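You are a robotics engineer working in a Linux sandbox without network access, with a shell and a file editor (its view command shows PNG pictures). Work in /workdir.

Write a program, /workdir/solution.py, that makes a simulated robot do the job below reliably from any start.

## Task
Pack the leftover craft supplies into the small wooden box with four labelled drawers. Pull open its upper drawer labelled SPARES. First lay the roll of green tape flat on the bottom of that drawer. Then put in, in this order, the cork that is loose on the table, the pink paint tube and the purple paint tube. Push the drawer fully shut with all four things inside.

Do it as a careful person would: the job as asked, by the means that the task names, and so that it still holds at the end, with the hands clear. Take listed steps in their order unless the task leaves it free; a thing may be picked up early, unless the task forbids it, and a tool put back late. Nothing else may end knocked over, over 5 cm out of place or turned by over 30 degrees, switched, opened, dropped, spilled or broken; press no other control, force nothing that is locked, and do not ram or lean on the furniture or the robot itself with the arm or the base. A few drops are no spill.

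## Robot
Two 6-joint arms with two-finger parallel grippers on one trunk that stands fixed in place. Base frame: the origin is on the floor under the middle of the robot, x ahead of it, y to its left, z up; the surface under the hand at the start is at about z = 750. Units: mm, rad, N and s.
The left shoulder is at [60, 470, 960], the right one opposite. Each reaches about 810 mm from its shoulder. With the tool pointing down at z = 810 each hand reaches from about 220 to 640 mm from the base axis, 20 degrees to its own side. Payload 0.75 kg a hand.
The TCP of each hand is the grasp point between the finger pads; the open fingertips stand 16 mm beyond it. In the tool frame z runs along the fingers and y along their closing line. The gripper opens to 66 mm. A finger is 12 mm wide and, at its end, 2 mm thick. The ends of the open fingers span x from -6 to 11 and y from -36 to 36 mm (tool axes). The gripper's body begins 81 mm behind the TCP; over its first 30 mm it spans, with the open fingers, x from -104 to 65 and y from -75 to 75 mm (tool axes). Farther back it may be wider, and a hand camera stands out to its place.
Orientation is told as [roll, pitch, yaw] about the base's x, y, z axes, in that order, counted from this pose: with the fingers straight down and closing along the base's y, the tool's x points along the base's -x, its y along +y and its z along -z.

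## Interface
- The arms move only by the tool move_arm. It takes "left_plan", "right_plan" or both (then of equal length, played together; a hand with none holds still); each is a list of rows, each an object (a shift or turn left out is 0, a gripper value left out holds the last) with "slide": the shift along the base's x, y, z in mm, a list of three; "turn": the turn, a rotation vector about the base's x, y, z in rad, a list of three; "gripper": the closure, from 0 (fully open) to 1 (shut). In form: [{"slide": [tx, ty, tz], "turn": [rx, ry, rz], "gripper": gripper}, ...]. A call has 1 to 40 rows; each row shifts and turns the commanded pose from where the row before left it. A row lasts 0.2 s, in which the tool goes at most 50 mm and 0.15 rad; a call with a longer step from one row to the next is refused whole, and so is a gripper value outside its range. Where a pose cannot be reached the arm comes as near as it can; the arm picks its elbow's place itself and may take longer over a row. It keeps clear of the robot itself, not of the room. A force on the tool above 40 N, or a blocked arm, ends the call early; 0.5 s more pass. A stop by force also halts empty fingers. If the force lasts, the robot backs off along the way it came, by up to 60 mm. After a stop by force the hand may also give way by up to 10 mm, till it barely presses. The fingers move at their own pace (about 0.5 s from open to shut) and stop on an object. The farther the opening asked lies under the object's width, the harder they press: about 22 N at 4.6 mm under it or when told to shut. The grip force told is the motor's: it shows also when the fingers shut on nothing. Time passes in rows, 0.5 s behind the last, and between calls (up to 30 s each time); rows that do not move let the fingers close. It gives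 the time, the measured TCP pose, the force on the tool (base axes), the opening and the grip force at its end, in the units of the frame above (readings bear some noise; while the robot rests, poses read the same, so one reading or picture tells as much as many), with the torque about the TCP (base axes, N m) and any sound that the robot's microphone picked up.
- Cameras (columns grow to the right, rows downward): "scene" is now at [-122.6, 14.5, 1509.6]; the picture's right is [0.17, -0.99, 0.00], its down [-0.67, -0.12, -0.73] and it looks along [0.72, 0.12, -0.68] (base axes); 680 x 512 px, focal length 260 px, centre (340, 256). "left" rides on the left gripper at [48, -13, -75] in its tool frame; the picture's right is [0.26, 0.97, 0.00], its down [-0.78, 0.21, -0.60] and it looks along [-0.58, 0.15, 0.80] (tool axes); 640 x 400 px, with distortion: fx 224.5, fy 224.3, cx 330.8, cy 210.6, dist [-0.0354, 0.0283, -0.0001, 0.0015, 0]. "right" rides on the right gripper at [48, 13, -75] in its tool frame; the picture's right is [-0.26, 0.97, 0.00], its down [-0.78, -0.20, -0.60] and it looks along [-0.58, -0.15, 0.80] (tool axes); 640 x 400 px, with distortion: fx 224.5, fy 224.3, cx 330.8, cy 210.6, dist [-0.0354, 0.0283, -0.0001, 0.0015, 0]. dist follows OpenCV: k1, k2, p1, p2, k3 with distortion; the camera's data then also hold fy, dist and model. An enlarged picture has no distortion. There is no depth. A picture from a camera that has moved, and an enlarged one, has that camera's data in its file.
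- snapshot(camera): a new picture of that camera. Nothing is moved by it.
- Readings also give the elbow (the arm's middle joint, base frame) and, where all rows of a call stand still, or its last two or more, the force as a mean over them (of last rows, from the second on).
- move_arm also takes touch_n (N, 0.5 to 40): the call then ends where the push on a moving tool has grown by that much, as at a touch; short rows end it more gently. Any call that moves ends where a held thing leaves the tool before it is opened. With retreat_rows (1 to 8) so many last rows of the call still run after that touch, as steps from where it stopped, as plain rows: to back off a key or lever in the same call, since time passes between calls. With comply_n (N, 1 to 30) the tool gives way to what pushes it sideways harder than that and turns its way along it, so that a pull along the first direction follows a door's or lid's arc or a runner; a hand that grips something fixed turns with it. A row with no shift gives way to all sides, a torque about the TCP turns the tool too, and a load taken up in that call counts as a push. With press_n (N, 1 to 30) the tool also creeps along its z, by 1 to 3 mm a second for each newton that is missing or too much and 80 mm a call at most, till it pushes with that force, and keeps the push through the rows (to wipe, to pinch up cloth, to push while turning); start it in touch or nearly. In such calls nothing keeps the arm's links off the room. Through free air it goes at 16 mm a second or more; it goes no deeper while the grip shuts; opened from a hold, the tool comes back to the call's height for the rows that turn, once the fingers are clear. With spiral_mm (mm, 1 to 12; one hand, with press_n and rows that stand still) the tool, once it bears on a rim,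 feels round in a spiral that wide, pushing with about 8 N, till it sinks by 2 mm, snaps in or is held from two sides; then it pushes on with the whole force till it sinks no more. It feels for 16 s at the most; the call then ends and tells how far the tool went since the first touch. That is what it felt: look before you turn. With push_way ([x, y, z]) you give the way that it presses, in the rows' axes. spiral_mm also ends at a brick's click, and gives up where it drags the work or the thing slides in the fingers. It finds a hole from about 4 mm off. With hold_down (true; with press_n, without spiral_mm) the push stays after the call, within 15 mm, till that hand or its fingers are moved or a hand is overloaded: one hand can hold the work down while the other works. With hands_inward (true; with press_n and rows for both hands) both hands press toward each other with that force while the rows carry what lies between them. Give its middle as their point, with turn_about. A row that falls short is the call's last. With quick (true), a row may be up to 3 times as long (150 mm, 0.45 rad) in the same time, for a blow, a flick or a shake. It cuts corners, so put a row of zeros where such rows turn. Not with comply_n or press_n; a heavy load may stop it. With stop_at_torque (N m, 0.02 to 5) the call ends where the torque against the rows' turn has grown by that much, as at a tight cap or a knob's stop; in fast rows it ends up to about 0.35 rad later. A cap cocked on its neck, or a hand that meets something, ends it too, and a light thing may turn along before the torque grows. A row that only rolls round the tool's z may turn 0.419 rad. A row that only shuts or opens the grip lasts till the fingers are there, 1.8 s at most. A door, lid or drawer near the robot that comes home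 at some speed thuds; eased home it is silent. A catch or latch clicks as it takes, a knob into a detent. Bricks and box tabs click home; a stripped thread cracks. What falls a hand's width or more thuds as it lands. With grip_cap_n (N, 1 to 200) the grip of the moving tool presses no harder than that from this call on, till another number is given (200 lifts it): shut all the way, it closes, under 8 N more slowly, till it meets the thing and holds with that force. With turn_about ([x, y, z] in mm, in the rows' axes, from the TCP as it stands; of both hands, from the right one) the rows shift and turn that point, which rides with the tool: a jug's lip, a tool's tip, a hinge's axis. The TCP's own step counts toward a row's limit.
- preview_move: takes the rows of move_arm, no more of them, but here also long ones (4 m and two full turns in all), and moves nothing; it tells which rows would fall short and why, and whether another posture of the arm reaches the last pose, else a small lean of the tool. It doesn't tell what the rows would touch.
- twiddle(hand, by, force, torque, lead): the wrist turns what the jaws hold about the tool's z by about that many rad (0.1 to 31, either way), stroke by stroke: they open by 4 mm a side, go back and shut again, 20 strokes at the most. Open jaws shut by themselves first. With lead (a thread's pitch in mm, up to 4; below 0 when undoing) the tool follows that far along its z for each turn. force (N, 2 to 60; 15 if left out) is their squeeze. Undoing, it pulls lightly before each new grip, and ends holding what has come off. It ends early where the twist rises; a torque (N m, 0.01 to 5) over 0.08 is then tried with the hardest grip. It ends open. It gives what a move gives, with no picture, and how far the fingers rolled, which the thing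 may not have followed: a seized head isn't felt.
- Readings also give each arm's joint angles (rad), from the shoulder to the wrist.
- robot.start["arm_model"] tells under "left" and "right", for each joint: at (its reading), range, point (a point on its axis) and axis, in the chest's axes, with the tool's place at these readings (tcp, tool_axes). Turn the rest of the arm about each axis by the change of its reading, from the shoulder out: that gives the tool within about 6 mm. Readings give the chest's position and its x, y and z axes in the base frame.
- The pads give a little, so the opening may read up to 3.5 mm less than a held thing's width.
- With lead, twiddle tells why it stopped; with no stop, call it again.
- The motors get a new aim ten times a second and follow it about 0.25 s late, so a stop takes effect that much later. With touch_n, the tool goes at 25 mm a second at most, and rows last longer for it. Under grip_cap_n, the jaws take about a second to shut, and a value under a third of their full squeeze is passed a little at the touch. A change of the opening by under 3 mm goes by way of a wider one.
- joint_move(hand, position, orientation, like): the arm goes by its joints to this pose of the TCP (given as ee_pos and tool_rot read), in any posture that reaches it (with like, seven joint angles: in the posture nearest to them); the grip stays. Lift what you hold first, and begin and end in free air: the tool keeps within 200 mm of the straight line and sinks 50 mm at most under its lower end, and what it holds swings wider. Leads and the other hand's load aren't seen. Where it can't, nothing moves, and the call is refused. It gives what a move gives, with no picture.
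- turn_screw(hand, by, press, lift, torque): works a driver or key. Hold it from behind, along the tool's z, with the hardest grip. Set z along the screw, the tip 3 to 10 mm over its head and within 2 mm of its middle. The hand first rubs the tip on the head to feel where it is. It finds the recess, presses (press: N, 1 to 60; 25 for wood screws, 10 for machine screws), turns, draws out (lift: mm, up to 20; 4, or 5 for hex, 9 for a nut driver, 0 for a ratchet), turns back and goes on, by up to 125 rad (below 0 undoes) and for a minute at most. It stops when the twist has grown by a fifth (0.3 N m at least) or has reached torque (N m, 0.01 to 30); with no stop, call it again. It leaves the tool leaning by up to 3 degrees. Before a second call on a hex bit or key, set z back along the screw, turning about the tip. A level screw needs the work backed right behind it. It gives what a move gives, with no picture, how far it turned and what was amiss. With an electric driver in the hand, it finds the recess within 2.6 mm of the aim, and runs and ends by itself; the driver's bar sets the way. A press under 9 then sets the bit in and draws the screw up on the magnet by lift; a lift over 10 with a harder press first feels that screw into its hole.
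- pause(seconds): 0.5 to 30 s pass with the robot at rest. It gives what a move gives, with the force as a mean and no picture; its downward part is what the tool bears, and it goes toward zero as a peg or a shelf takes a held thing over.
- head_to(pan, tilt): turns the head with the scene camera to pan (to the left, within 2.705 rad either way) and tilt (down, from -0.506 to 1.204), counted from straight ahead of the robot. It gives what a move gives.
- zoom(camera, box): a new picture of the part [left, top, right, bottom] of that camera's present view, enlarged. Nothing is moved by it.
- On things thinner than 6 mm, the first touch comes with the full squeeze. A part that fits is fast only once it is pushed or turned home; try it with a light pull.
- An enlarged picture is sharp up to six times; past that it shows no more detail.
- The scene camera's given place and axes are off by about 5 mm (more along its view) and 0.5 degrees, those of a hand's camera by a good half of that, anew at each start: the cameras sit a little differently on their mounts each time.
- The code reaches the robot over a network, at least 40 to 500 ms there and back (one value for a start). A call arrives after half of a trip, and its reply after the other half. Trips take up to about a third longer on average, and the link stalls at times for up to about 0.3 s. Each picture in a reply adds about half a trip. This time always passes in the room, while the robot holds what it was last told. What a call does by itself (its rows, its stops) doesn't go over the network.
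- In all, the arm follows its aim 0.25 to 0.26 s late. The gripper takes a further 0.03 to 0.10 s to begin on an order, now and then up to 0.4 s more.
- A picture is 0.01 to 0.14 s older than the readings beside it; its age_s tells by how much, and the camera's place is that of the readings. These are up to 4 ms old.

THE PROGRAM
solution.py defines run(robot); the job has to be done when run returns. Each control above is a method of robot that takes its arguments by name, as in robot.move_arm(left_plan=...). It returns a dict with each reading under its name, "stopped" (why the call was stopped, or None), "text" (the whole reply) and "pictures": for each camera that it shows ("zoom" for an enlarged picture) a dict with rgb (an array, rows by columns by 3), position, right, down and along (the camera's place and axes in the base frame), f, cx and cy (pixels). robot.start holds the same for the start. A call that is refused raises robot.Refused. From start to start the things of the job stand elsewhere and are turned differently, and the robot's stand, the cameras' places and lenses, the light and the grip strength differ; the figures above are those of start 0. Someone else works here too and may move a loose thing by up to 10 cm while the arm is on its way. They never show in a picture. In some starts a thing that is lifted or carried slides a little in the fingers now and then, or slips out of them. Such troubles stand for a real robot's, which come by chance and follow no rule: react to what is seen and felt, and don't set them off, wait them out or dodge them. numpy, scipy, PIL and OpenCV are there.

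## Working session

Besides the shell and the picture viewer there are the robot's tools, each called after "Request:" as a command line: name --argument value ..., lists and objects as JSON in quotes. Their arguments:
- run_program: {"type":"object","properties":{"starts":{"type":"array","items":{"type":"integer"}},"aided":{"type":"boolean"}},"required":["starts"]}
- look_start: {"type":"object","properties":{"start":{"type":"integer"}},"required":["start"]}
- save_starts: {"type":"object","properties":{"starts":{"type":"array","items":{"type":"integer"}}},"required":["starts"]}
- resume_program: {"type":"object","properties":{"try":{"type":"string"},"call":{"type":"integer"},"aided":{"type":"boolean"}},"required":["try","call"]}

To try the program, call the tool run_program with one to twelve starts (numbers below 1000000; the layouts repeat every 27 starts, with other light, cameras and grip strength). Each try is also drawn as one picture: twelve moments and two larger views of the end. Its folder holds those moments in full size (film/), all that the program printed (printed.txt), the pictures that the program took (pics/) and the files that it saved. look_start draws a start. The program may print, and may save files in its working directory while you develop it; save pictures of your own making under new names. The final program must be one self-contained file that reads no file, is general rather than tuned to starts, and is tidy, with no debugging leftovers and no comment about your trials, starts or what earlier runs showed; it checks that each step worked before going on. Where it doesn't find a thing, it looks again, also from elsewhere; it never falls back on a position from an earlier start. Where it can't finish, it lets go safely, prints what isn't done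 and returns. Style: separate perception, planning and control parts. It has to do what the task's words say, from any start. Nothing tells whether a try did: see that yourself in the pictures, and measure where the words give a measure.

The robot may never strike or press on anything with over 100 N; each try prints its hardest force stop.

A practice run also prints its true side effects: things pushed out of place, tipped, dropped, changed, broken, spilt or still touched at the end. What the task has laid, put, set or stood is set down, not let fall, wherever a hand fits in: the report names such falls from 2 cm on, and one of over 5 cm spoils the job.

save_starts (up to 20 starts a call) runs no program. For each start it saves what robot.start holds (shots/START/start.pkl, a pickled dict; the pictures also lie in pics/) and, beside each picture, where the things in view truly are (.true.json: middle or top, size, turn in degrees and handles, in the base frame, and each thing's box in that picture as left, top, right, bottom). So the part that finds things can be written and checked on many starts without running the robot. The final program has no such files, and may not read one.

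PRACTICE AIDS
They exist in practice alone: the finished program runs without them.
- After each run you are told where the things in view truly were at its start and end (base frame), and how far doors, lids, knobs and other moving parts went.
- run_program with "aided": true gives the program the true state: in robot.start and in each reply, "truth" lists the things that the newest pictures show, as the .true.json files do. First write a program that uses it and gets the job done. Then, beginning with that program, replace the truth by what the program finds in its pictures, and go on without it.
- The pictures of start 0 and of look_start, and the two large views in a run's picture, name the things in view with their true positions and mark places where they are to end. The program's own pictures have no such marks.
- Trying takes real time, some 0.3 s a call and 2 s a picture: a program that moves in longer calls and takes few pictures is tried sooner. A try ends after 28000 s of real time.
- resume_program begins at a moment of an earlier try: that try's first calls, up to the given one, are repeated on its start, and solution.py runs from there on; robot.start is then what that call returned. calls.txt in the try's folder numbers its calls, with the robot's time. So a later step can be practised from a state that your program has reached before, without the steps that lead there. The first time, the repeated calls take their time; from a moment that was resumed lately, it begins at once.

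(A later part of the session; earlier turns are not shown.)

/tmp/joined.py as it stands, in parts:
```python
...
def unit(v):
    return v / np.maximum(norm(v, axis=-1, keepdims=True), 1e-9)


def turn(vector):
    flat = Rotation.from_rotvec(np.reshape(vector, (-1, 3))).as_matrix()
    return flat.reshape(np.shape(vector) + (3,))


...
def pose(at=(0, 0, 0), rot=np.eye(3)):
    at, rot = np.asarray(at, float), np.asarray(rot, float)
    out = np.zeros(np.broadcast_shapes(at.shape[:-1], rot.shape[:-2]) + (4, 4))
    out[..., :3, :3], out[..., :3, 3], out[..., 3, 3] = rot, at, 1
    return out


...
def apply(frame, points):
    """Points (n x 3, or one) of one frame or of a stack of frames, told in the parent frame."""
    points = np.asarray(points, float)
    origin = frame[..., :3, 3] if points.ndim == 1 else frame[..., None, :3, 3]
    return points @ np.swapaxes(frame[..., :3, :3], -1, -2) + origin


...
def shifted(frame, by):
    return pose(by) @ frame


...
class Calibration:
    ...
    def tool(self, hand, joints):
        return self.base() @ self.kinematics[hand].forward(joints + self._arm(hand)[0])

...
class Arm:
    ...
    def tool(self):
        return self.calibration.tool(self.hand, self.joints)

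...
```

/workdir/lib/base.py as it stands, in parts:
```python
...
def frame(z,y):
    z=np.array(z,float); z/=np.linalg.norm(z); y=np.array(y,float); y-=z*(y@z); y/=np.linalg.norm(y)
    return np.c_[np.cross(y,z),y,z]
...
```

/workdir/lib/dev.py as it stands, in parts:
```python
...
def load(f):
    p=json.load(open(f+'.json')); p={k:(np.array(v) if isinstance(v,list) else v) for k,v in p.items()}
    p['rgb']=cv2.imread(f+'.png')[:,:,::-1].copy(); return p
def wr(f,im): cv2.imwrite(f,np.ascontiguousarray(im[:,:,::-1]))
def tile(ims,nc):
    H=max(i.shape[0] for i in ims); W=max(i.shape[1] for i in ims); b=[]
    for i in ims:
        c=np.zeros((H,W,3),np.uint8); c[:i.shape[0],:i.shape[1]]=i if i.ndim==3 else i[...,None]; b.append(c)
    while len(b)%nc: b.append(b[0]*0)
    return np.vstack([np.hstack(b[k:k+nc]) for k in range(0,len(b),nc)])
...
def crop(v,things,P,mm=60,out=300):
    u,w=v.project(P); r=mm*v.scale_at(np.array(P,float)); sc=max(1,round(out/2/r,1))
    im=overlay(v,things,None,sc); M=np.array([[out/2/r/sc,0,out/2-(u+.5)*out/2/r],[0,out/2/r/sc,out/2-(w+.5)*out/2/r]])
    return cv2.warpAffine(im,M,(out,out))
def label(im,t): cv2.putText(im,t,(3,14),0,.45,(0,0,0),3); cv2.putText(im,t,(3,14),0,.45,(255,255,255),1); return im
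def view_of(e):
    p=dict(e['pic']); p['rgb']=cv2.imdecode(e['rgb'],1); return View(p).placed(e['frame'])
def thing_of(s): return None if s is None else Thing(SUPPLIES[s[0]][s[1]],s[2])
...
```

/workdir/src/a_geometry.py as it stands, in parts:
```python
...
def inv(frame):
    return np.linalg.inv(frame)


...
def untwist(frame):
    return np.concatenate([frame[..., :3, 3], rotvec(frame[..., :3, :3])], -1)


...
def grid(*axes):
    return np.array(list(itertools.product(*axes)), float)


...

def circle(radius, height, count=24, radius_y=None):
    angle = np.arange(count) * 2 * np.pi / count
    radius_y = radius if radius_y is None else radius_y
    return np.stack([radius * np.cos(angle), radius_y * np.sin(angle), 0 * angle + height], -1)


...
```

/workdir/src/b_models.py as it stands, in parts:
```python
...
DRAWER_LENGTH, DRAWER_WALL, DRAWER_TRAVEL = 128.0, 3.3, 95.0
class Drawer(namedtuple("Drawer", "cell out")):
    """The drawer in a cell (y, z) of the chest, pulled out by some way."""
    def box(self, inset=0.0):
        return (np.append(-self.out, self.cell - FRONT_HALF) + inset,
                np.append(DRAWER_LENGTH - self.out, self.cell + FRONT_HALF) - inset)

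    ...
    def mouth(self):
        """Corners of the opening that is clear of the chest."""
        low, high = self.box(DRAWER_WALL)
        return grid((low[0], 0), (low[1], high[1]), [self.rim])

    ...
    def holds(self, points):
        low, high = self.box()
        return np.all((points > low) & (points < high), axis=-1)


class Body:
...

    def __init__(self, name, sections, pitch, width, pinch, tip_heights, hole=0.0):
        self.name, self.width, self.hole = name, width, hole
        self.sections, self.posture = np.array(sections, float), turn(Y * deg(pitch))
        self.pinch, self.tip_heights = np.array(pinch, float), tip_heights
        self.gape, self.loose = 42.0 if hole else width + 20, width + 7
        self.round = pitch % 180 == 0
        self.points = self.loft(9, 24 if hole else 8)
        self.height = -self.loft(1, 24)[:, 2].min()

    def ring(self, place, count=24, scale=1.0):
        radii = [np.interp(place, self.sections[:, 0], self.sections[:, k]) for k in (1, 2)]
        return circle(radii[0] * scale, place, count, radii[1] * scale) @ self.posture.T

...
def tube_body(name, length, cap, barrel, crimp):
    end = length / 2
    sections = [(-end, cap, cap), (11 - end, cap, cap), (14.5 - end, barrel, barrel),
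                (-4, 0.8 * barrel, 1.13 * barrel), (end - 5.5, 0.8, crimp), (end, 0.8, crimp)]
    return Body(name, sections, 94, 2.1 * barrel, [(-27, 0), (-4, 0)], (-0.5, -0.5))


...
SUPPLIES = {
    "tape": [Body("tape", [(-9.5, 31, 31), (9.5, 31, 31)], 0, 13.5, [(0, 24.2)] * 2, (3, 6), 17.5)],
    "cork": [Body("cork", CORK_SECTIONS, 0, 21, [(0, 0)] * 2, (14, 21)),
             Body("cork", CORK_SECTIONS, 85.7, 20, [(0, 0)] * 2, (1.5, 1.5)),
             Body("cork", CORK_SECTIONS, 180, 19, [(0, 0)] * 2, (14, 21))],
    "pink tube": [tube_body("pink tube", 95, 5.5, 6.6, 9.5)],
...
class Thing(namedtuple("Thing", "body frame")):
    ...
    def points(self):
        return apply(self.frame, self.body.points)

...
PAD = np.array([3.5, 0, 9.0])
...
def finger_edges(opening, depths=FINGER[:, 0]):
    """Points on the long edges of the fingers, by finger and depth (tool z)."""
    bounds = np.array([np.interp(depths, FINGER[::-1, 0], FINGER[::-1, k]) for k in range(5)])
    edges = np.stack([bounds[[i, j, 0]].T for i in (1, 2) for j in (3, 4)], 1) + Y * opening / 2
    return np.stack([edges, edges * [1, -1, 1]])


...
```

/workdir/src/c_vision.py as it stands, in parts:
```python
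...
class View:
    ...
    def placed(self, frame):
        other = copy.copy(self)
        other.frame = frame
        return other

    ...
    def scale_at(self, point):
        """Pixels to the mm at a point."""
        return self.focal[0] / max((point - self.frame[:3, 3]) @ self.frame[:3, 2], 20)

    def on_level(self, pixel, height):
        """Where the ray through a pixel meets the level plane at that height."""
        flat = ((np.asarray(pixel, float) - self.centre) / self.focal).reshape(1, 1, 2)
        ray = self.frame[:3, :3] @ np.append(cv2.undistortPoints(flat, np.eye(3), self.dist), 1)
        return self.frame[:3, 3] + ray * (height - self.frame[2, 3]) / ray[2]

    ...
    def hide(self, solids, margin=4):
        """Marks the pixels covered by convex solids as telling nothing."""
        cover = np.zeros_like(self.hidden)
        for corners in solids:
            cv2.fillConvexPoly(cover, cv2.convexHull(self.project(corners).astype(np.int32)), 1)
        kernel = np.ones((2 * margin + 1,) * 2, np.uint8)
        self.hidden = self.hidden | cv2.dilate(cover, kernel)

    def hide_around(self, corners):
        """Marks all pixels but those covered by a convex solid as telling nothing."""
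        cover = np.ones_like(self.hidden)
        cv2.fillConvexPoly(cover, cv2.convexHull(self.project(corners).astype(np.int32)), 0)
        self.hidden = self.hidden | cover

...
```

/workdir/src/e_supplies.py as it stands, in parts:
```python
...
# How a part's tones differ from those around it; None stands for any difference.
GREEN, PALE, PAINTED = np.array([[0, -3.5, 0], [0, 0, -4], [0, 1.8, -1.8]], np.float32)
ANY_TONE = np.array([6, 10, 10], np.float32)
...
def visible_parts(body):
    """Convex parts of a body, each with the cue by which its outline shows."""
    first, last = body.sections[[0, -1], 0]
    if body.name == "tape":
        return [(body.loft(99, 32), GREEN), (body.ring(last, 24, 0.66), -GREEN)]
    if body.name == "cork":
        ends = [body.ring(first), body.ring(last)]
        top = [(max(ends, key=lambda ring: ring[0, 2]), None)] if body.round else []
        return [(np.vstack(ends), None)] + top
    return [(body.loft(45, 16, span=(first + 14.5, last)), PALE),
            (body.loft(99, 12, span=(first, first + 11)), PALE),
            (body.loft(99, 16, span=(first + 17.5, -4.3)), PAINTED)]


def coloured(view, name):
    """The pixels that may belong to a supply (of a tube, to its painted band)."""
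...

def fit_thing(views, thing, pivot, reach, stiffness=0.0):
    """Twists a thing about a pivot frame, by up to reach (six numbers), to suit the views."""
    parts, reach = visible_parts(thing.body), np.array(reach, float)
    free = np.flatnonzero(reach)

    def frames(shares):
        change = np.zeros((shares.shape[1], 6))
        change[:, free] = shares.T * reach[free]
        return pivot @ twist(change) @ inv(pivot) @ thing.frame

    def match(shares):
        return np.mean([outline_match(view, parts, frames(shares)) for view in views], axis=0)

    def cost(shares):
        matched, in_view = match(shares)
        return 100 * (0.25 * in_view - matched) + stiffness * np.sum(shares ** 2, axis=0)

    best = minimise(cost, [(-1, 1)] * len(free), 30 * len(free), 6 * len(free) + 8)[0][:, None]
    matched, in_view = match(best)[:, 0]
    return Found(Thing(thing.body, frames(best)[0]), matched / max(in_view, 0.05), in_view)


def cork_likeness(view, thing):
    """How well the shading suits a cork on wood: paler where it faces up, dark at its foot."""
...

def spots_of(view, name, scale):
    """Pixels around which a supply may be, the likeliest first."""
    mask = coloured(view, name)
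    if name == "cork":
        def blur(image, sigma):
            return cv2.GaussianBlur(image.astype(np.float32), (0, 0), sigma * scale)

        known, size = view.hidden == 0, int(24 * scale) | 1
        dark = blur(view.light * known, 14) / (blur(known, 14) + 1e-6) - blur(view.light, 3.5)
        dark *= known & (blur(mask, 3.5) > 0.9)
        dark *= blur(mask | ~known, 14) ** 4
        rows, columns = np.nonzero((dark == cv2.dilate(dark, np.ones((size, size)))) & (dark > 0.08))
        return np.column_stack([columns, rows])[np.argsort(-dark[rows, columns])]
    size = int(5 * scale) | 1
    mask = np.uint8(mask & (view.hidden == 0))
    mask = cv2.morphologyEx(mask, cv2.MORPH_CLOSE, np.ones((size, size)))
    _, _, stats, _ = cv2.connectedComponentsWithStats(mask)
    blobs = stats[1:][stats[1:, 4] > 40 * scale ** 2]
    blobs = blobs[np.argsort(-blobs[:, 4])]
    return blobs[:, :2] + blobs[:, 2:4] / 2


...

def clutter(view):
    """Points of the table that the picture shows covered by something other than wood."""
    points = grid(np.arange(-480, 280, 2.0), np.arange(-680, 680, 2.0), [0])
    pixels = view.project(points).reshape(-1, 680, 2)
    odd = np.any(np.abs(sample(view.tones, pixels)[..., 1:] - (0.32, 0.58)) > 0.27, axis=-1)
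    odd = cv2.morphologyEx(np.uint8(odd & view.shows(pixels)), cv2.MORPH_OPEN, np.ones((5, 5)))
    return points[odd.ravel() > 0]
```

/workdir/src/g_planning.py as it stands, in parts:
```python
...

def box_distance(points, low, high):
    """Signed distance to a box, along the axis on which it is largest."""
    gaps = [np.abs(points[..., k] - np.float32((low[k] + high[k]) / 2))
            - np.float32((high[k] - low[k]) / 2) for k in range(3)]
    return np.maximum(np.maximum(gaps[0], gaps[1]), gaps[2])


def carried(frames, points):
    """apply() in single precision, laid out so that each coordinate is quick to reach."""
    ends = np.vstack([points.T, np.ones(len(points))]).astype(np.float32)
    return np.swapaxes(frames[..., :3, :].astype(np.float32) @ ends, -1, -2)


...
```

View /workdir/view/a.png

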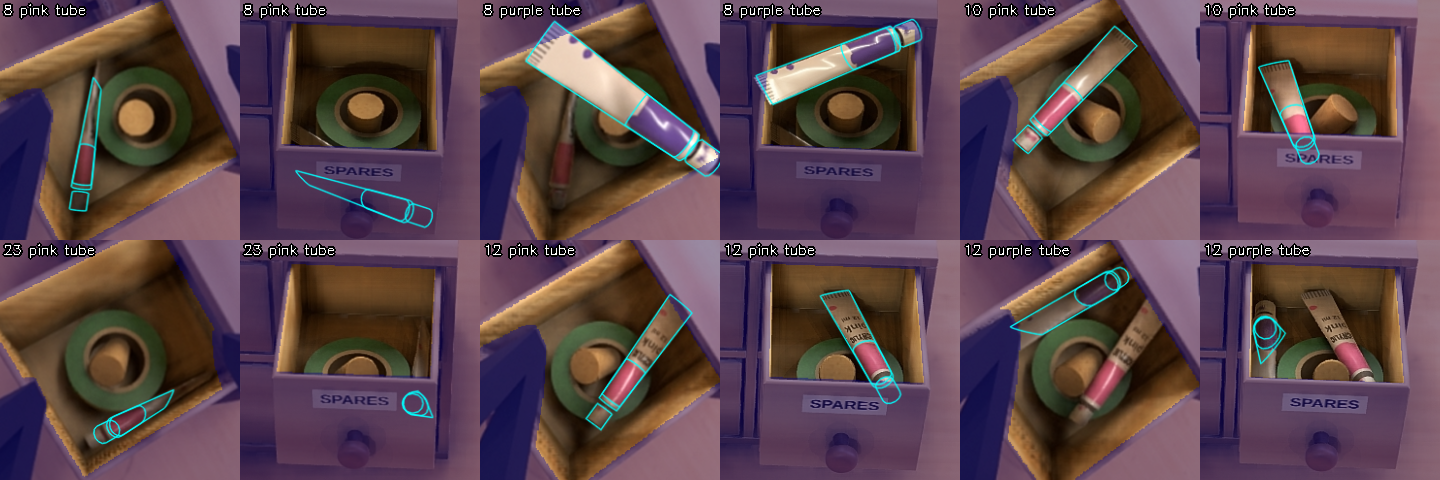

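```bash
cd /workdir && python - <<'E'
s=open('src/e_supplies.py').read()
old=s[s.index("def spots_of"):s.index("def clutter")]
new='''def cork_spots(view, scale, sense):
    """Pixels of cork-sized patches that are lighter (sense 1) or darker than what is around."""
    def blur(image, sigma):
        return cv2.GaussianBlur(image.astype(np.float32), (0, 0), sigma * scale)

    known, wooden, size = view.hidden == 0, coloured(view, "cork"), int(24 * scale) | 1
    bold = sense * (blur(view.light, 3.5) - blur(view.light * known, 14) / (blur(known, 14) + 1e-6))
    bold *= (blur(wooden, 3.5) > 0.85) * (blur(known, 3.5) > 0.95)
    if sense < 0:
        bold *= blur(wooden | ~known, 14) ** 4
    rows, columns = np.nonzero((bold == cv2.dilate(bold, np.ones((size, size)))) & (bold > 0.08))
    return np.column_stack([columns, rows])[np.argsort(-bold[rows, columns])]


def spots_of(view, name, scale, in_shade=False):
    """Pixels around which a supply may be, the likeliest first."""
    if name == "cork":
        return cork_spots(view, scale, 1 if in_shade else -1)
    size = int(5 * scale) | 1
    mask = np.uint8(coloured(view, name) & (view.hidden == 0))
    mask = cv2.morphologyEx(mask, cv2.MORPH_CLOSE, np.ones((size, size)))
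    _, _, stats, _ = cv2.connectedComponentsWithStats(mask)
    blobs = stats[1:][stats[1:, 4] > 40 * scale ** 2]
    blobs = blobs[np.argsort(-blobs[:, 4])]
    return blobs[:, :2] + blobs[:, 2:4] / 2


def fit_level(view, body, pixel, level):
    """Fits a body that rests on a level to what shows around a pixel."""
    pivot = pose(view.on_level(pixel, level + body.height))
    tube = "tube" in body.name
    reach = 8 if tube else 18
    return fit_thing([view], Thing(body, pivot @ pose(X * 17 * tube)), pivot,
                     (reach, reach, 0, 0, 0, 0 if body.round else 3.6))


def best_of(matches):
    return max(filter(None, matches), key=lambda match: match.quality, default=None)


def search_level(view, name, level, allowed):
    """The best match for a supply that rests on a level, where allowed(point) holds."""
    spots = spots_of(view, name, view.scale_at(view.on_level(view.centre, level)))
    matches = []
    for pixel in [pixel for pixel in spots if allowed(view.on_level(pixel, level))][:8]:
        for body in SUPPLIES[name]:
            found = fit_level(view, body, pixel, level)
            shading = min(1, 4 * cork_likeness(view, found.thing)) if name == "cork" else 1
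            matches.append(found._replace(quality=found.quality * found.in_view * shading))
    return best_of(matches)


def search_drawer(views, name, drawer):
    """The best match for a supply that lies anyhow in a drawer; the first view is from above."""
    body, view, level = SUPPLIES[name][0], views[0], drawer.floor + 15
    matches = []
    for pixel in spots_of(view, name, view.scale_at(drawer.mouth.mean(axis=0) - Z * 35), True)[:2]:
        spot = view.on_level(pixel, level + body.height)
        flat = pose(spot) if body.round else fit_level(view, body, pixel, level).thing.frame
        slant = turn(np.cross(Z, unit(view.frame[:3, 3] - spot)))
        pivot = pose(view.on_level(pixel, level + body.height) + slant[:, 2] * 10, slant @ flat[:3, :3])
        for roll in [0] if body.round else [0, np.pi / 2]:
            start = shifted(flat, slant[:, 2] * 10) @ pose(rot=turn(X * roll))
            found = fit_thing(views, Thing(body, start), pivot,
                              (12, 12, 38, 0.85, 0.85, 0 if body.round else 0.4))
            matches.append(found._replace(quality=found.quality * np.sqrt(found.in_view)))
    return best_of(matches)


'''
s=s.replace(old,new)
open('src/e_supplies.py','w').write(s)
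E
cat > /tmp/t2.py <<'E'
exec(open('lib/dev.py').read())
import time
ims=[]
for s in (8,10,23,12):
    L=pickle.load(open('runs/015_start%d/log.pkl'%s,'rb')); k=0
    for i,e in enumerate(L):
        if e['tag'].startswith('look_in_drawer'):
          names=list(SUPPLIES)[k:k+2]; k+=1
          for name in names:
            dr=Drawer(*e['drawer']); v=view_of(e); w=view_of(L[i+1])
            v.hide(apply(e['tools'][e['cam']],finger_edges(66)[:,:4]).reshape(2,-1,3),3)
            for u in (v,w): u.hide_around(dr.mouth)
            t=time.time(); f=search_drawer([v,w],name,dr)
            print(s,name,'ABSENT' if name!=names[0] else '',f and ('%.2f %.2f'%(f.quality,f.in_view),f.thing.frame[:3,3],'top %.0f'%f.thing.points[:,2].max(),np.degrees(np.arccos(f.thing.frame[2,2])).round()),'%.1fs'%(time.time()-t))
            if name!='tape' and f:
                for u in (v,w): ims.append(label(crop(u,[f and f.thing],[-40,-51,125],70,200),'%d %s %.2f'%(s,name,f.quality)))
wr('view/a.png',tile(ims,8))
E
python /tmp/t2.py
```

```text
8 tape  ('0.77 0.89', array([-25.62, -55.23, 105.87]), 'top 116', np.float64(2.0)) 0.6s
8 cork ABSENT ('0.54 0.95', array([-19.15, -83.28, 134.22]), 'top 151', np.float64(62.0)) 1.8s
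8 cork  ('0.73 1.00', array([-41.66, -51.25, 131.79]), 'top 149', np.float64(7.0)) 1.8s
8 pink tube ABSENT None 0.0s
8 pink tube  ('0.46 0.50', array([-63.4 , -53.99,  82.04]), 'top 98', np.float64(100.0)) 2.3s
8 purple tube ABSENT None 0.0s
8 purple tube  ('0.51 0.69', array([ -9.01, -81.46, 164.51]), 'top 172', np.float64(30.0)) 2.5s
10 tape  ('0.71 0.82', array([-25.16, -54.79, 106.48]), 'top 118', np.float64(3.0)) 0.5s
10 cork ABSENT ('0.52 0.92', array([ -2.94, -12.88, 115.08]), 'top 133', np.float64(57.0)) 1.7s
10 cork  ('0.69 0.91', array([-28.61, -54.86, 112.36]), 'top 132', np.float64(37.0)) 1.7s
10 pink tube ABSENT None 0.0s
10 pink tube  ('0.58 0.80', array([-30.53, -33.78, 124.68]), 'top 137', np.float64(6.0)) 2.7s
10 purple tube ABSENT None 0.0s
23 tape  ('0.71 0.74', array([-41.83, -49.23, 108.18]), 'top 120', np.float64(4.0)) 0.6s
23 cork ABSENT ('0.51 0.88', array([-16.94, -91.01, 115.19]), 'top 132', np.float64(59.0)) 1.7s
23 cork  ('0.70 0.89', array([-31.74, -51.61, 111.37]), 'top 128', np.float64(6.0)) 1.8s
23 pink tube ABSENT None 0.0s
23 pink tube  ('0.41 0.45', array([-61.22, -84.01, 106.58]), 'top 148', np.float64(72.0)) 2.8s
23 purple tube ABSENT None 0.0s
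12 tape  ('0.71 0.76', array([-43.66, -57.82, 107.67]), 'top 120', np.float64(6.0)) 0.5s
12 cork ABSENT ('0.58 0.84', array([-79.22, -62.97, 153.37]), 'top 172', np.float64(17.0)) 1.8s
12 cork  ('0.66 0.97', array([-45.36, -59.27, 127.41]), 'top 147', np.float64(41.0)) 1.8s
12 pink tube ABSENT None 0.0s
12 pink tube  ('0.67 0.87', array([-18.69, -65.07, 118.18]), 'top 127', np.float64(1.0)) 2.8s
12 purple tube ABSENT None 0.0s
12 purple tube  ('0.60 0.95', array([ 11.84, -20.16,  92.33]), 'top 129', np.float64(105.0)) 2.9s
```

View /workdir/view/a.png

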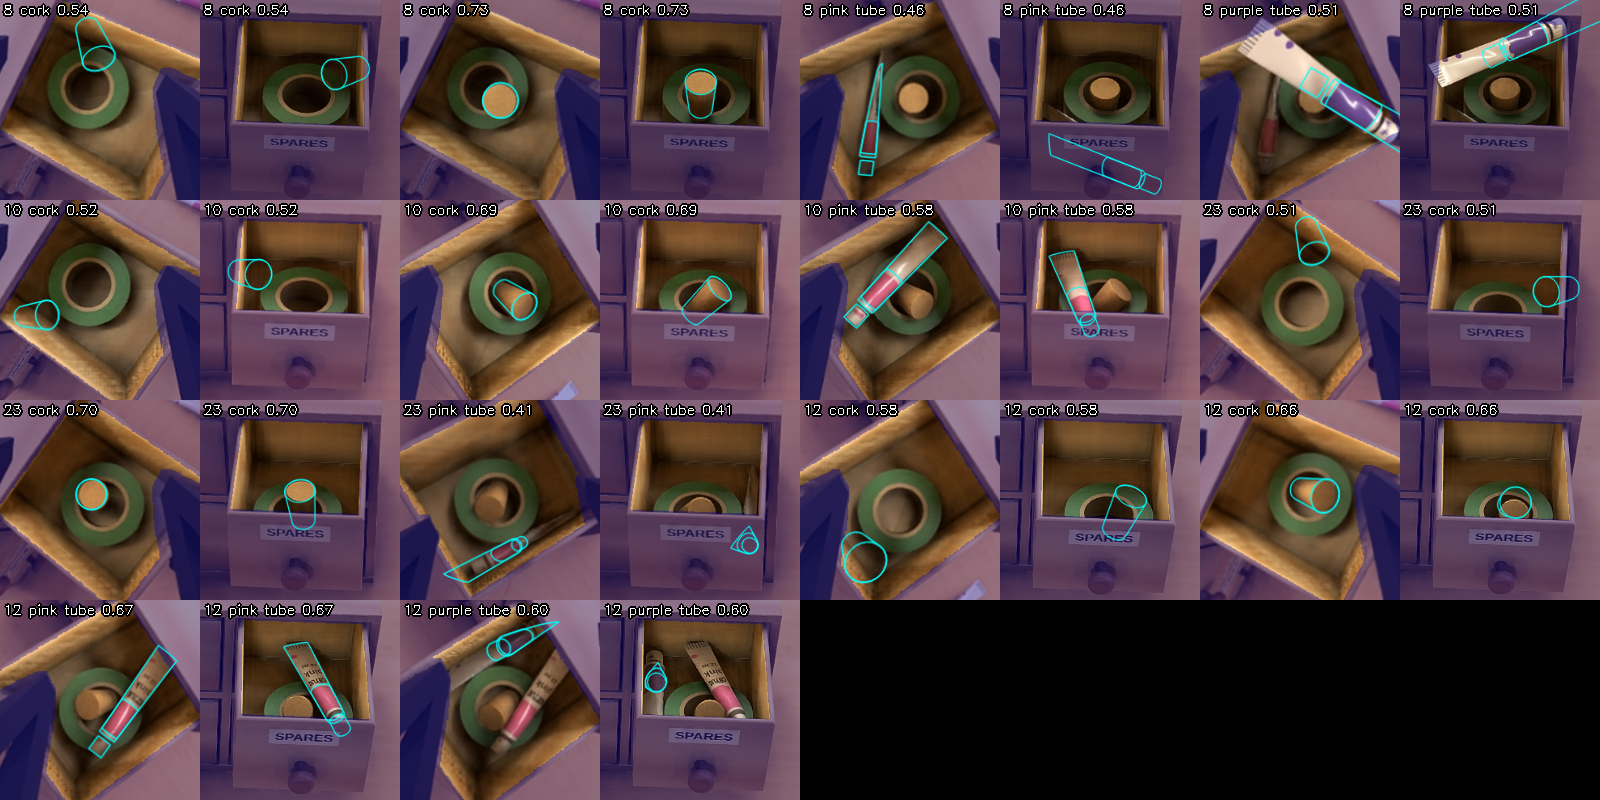

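```bash
cd /workdir && python - <<'E'
s=open('src/e_supplies.py').read()
old=s[s.index("def search_drawer"):s.index("def clutter")]
new='''def search_drawer(views, name, drawer):
    """The best match for a supply that lies anyhow in a drawer; the first view is from above."""
    body, view, level = SUPPLIES[name][0], views[0], drawer.floor + 25
    low, high = drawer.box(DRAWER_WALL)

    def intrusion(frames):
        points = apply(frames, body.points[::3])
        depth = np.minimum(box_distance(points, low, high + Z * 99), drawer.rim - points[..., 2])
        return np.maximum(depth.max(axis=-1) - 2, 0) * 2

    matches = []
    for pixel in spots_of(view, name, view.scale_at(drawer.mouth.mean(axis=0) - Z * 35), True)[:2]:
        spot = view.on_level(pixel, level + body.height)
        slant = turn(np.cross(Z, unit(view.frame[:3, 3] - spot)))
        rot = np.eye(3) if body.round else fit_level(view, body, pixel, level).thing.frame[:3, :3]
        for yaw, roll in [(0, 0)] if body.round else grid((0, np.pi), (0, np.pi / 2)):
            start = pose(spot, rot @ turn(Z * yaw) @ turn(X * roll)) @ pose(X * body.band)
            found = fit_thing(views, Thing(body, start), pose(spot, slant @ rot),
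                              (12, 12, 42, 0.85, 0.85, 0 if body.round else 0.4), intrusion)
            matches.append(found._replace(quality=found.quality * np.sqrt(found.in_view)))
    return best_of(matches)


'''
s=s.replace(old,new)
s=s.replace('''    tube = "tube" in body.name
    reach = 8 if tube else 18
    return fit_thing([view], Thing(body, pivot @ pose(X * 17 * tube)), pivot,''','''    reach = 8 if body.band else 18
    return fit_thing([view], Thing(body, pivot @ pose(X * body.band)), pivot,''')
s=s.replace("reach, stiffness=0.0):","reach, penalty=None):")
s=s.replace("+ stiffness * np.sum(shares ** 2, axis=0)","+ (penalty(frames(shares)) if penalty else 0)")
s=s.replace("GREEN, PALE, PAINTED = np.array([[0, -3.5, 0], [0, 0, -4], [0, 1.8, -1.8]], np.float32)","GREEN, PALE, PAINTED, LIT = np.float32([[0, -3.5, 0], [0, 0, -4], [0, 1.8, -1.8], [3, 0, -7]])")
s=s.replace("key=lambda ring: ring[0, 2]), None)]","key=lambda ring: ring[0, 2]), LIT)]")
open('src/e_supplies.py','w').write(s)
s=open('src/b_models.py').read()
s=s.replace('''tip_heights, hole=0.0):
        self.name, self.width, self.hole = name, width, hole''','''tip_heights, hole=0.0, band=0.0):
        self.name, self.width, self.hole, self.band = name, width, hole, band''')
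s=s.replace("[(-27, 0), (-4, 0)], (-0.5, -0.5))","[(-27, 0), (-4, 0)], (1, 1), band=17)")
s=s.replace("(0, 0)] * 2, (1.5, 1.5))","(0, 0)] * 2, (3, 3))")
open('src/b_models.py','w').write(s)
s=open('src/g_planning.py').read()
bd=s[s.index("def box_distance"):s.index("def carried")]
s=s.replace(bd,''); open('src/g_planning.py','w').write(s)
s=open('src/a_geometry.py').read()
s=s.replace("def circle(",bd+"def circle("); open('src/a_geometry.py','w').write(s)
E
python /tmp/t2.py | cut -c1-120 | grep -v 'ABSENT None'
cat > /tmp/t3.py <<'E'
exec(open('lib/dev.py').read())
for d in sorted(glob.glob('runs/015_*')):
    L=pickle.load(open(d+'/log.pkl','rb')); first={}
    for e in L:
        for a,b,q,iv,F in e['fits']:
            v=view_of(e).placed(F); tool=inv(e['tools'][e['cam']]) if 'hand' in e['tag'] else np.eye(4)
            v.hide(apply(tool@e['tools'][e['cam']],finger_edges(e['open'][e['cam']])[:,:4]).reshape(2,-1,3),3)
            if 'look_at' in e['tag'] and a[0]=='cork':
                t=thing_of(a); f=fit_thing([v],t,pose(t.frame[:3,3]),(10,10,0,0,0,0)); print(d[-7:],e['n'],'look_at cork %.2f -> %.2f'%(q,f.quality),f.thing.frame[:3,3]-b[2][:3,3])
            if 'in_hand' in e['tag']:
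                t=first.setdefault((a[0],e['tag']),thing_of(a))
                n=fit_thing([v],t,pose(PAD),(2,2,2,.05,.07,.05)); w=fit_thing([v],t,pose(PAD),(12,2,12,.05,.5,.05))
                print(d[-7:],e['n'],a[0],'narrow %.2f wide %.2f'%(n.quality*n.in_view,w.quality*w.in_view),'q %.2f'%n.quality,untwist(inv(pose(PAD))@w.thing.frame@inv(t.frame)@pose(PAD))[[0,2,4]])
E
python /tmp/t3.py
```

```text
8 tape  ('0.77 0.89', array([-25.62, -55.25, 105.85]), 'top 116', np.float64(2.0)) 0.6s
8 cork ABSENT ('0.42 0.72', array([-28.36, -78.33, 166.74]), 'top 186', np.float64(40.0)) 1.5s
8 cork  ('0.81 1.00', array([-41.85, -51.19, 130.26]), 'top 147', np.float64(3.0)) 1.5s
8 pink tube  ('0.43 0.57', array([-61.71, -52.23, 102.31]), 'top 116', np.float64(96.0)) 5.3s
8 purple tube  ('0.70 0.88', array([-29.16, -51.13, 164.7 ]), 'top 174', np.float64(8.0)) 5.1s
10 tape  ('0.71 0.82', array([-25.22, -54.81, 106.64]), 'top 118', np.float64(3.0)) 0.5s
10 cork ABSENT ('0.43 0.73', array([-25.78, -20.42, 162.3 ]), 'top 181', np.float64(38.0)) 1.5s
10 cork  ('0.67 0.88', array([-30.76, -54.35, 112.78]), 'top 132', np.float64(35.0)) 1.5s
10 pink tube  ('0.58 0.80', array([-30.49, -33.75, 124.69]), 'top 137', np.float64(6.0)) 5.3s
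23 tape  ('0.71 0.74', array([-41.89, -49.2 , 108.24]), 'top 120', np.float64(4.0)) 0.6s
23 cork ABSENT ('0.42 0.61', array([-22.88, -19.2 , 157.75]), 'top 177', np.float64(40.0)) 1.6s
23 cork  ('0.80 0.88', array([-33.45, -51.18, 112.69]), 'top 129', np.float64(4.0)) 1.5s
23 pink tube  ('0.52 0.66', array([-34.28, -85.08, 103.6 ]), 'top 118', np.float64(102.0)) 5.3s
12 tape  ('0.71 0.76', array([-43.55, -57.87, 107.46]), 'top 120', np.float64(5.0)) 0.6s
12 cork ABSENT ('0.47 0.60', array([-83.05, -66.55, 154.91]), 'top 174', np.float64(31.0)) 1.6s
12 cork  ('0.57 0.86', array([-39.34, -56.17, 110.38]), 'top 127', np.float64(64.0)) 1.5s
12 pink tube  ('0.67 0.87', array([-18.86, -65.1 , 118.2 ]), 'top 127', np.float64(1.0)) 5.1s
12 purple tube  ('0.56 0.95', array([-23.93, -21.14, 126.82]), 'top 165', np.float64(101.0)) 5.0s
start10 62 tape narrow 0.46 wide 0.46 q 0.83 [ 1.46 -1.76 -0.04]
start10 64 tape narrow 0.47 wide 0.47 q 0.85 [ 1.53 -1.55 -0.03]
start10 81 look_at cork 0.19 -> 0.26 [ 10.17 -11.11   0.  ]
start10 91 look_at cork 0.72 -> 0.75 [ 0.16 -0.03  0.  ]
start10 95 look_at cork 0.81 -> 0.82 [0.03 0.01 0.  ]
start10 101 cork narrow 0.41 wide 0.45 q 0.61 [-2.16  4.84  0.09]
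start10 103 cork narrow 0.41 wide 0.43 q 0.61 [-0.52  1.6   0.43]
start10 151 pink tube narrow 0.57 wide 0.57 q 0.82 [-3.04 -1.15  0.13]
start10 153 pink tube narrow 0.55 wide 0.55 q 0.79 [-2.99 -1.28  0.13]
start12 63 tape narrow 0.47 wide 0.47 q 0.82 [ 0.39 -0.99 -0.06]
start12 65 tape narrow 0.48 wide 0.48 q 0.84 [ 0.45 -1.06 -0.05]
start12 82 look_at cork 0.75 -> 0.56 [-0.2  -0.91  0.  ]
start12 85 look_at cork 0.84 -> 0.58 [-0.43 -0.43  0.  ]
start12 92 cork narrow 0.41 wide 0.53 q 0.77 [-11.8    8.07   0.27]
start12 94 cork narrow 0.37 wide 0.49 q 0.69 [-0.28 -9.14  0.25]
start12 96 cork narrow 0.40 wide 0.53 q 0.73 [-9.14  3.87  0.28]
start12 200 pink tube narrow 0.62 wide 0.62 q 0.83 [-2.97  0.93  0.13]
start12 202 pink tube narrow 0.57 wide 0.58 q 0.77 [-3.48  1.85  0.15]
start12 204 pink tube narrow 0.57 wide 0.59 q 0.78 [-3.36  1.65  0.13]
start12 233 purple tube narrow 0.63 wide 0.63 q 0.81 [-0.37 -0.37  0.03]
start12 235 purple tube narrow 0.63 wide 0.63 q 0.80 [-0.09 -0.97  0.04]
start23 72 tape narrow 0.46 wide 0.46 q 0.79 [ 0.56 -0.23 -0.  ]
start23 89 look_at cork 0.68 -> 0.59 [ 0.03 -0.36  0.  ]
start23 92 look_at cork 0.77 -> 0.62 [-0.01 -0.4   0.  ]
start23 98 cork narrow 0.30 wide 0.32 q 0.57 [ 0.41 -9.63 -0.13]
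start23 100 cork narrow 0.31 wide 0.43 q 0.60 [ -1.64 -11.99   0.33]
start23 102 cork narrow 0.31 wide 0.32 q 0.61 [ 1.19 -7.13 -0.03]
start23 130 pink tube narrow 0.39 wide 0.43 q 0.46 [4.41 0.15 0.13]
start23 132 pink tube narrow 0.35 wide 0.35 q 0.44 [ 0.24  0.41 -0.  ]
start23 134 pink tube narrow 0.37 wide 0.41 q 0.45 [ 4.47 -0.17  0.14]
start23 162 purple tube narrow 0.52 wide 0.55 q 0.73 [-3.4   1.8   0.21]
_start8 62 tape narrow 0.47 wide 0.47 q 0.85 [ 0.55 -0.7  -0.  ]
_start8 80 look_at cork 0.85 -> 0.87 [ 0.04 -0.31  0.  ]
_start8 85 look_at cork 0.83 -> 0.84 [ 0.03 -0.47  0.  ]
_start8 91 cork narrow 0.28 wide 0.34 q 0.56 [-2.47 -8.27  0.33]
_start8 119 pink tube narrow 0.44 wide 0.44 q 0.62 [1.99 1.24 0.1 ]
_start8 121 pink tube narrow 0.45 wide 0.46 q 0.63 [2.26 1.33 0.11]
_start8 123 pink tube narrow 0.39 wide 0.39 q 0.55 [-1.95  8.37  0.03]
_start8 151 purple tube narrow 0.39 wide 0.38 q 0.54 [-0.47  5.25 -0.09]
_start8 153 purple tube narrow 0.34 wide 0.37 q 0.48 [-0.76  6.18 -0.1 ]
_start8 155 purple tube narrow 0.35 wide 0.36 q 0.48 [-0.36  5.63 -0.08]
```

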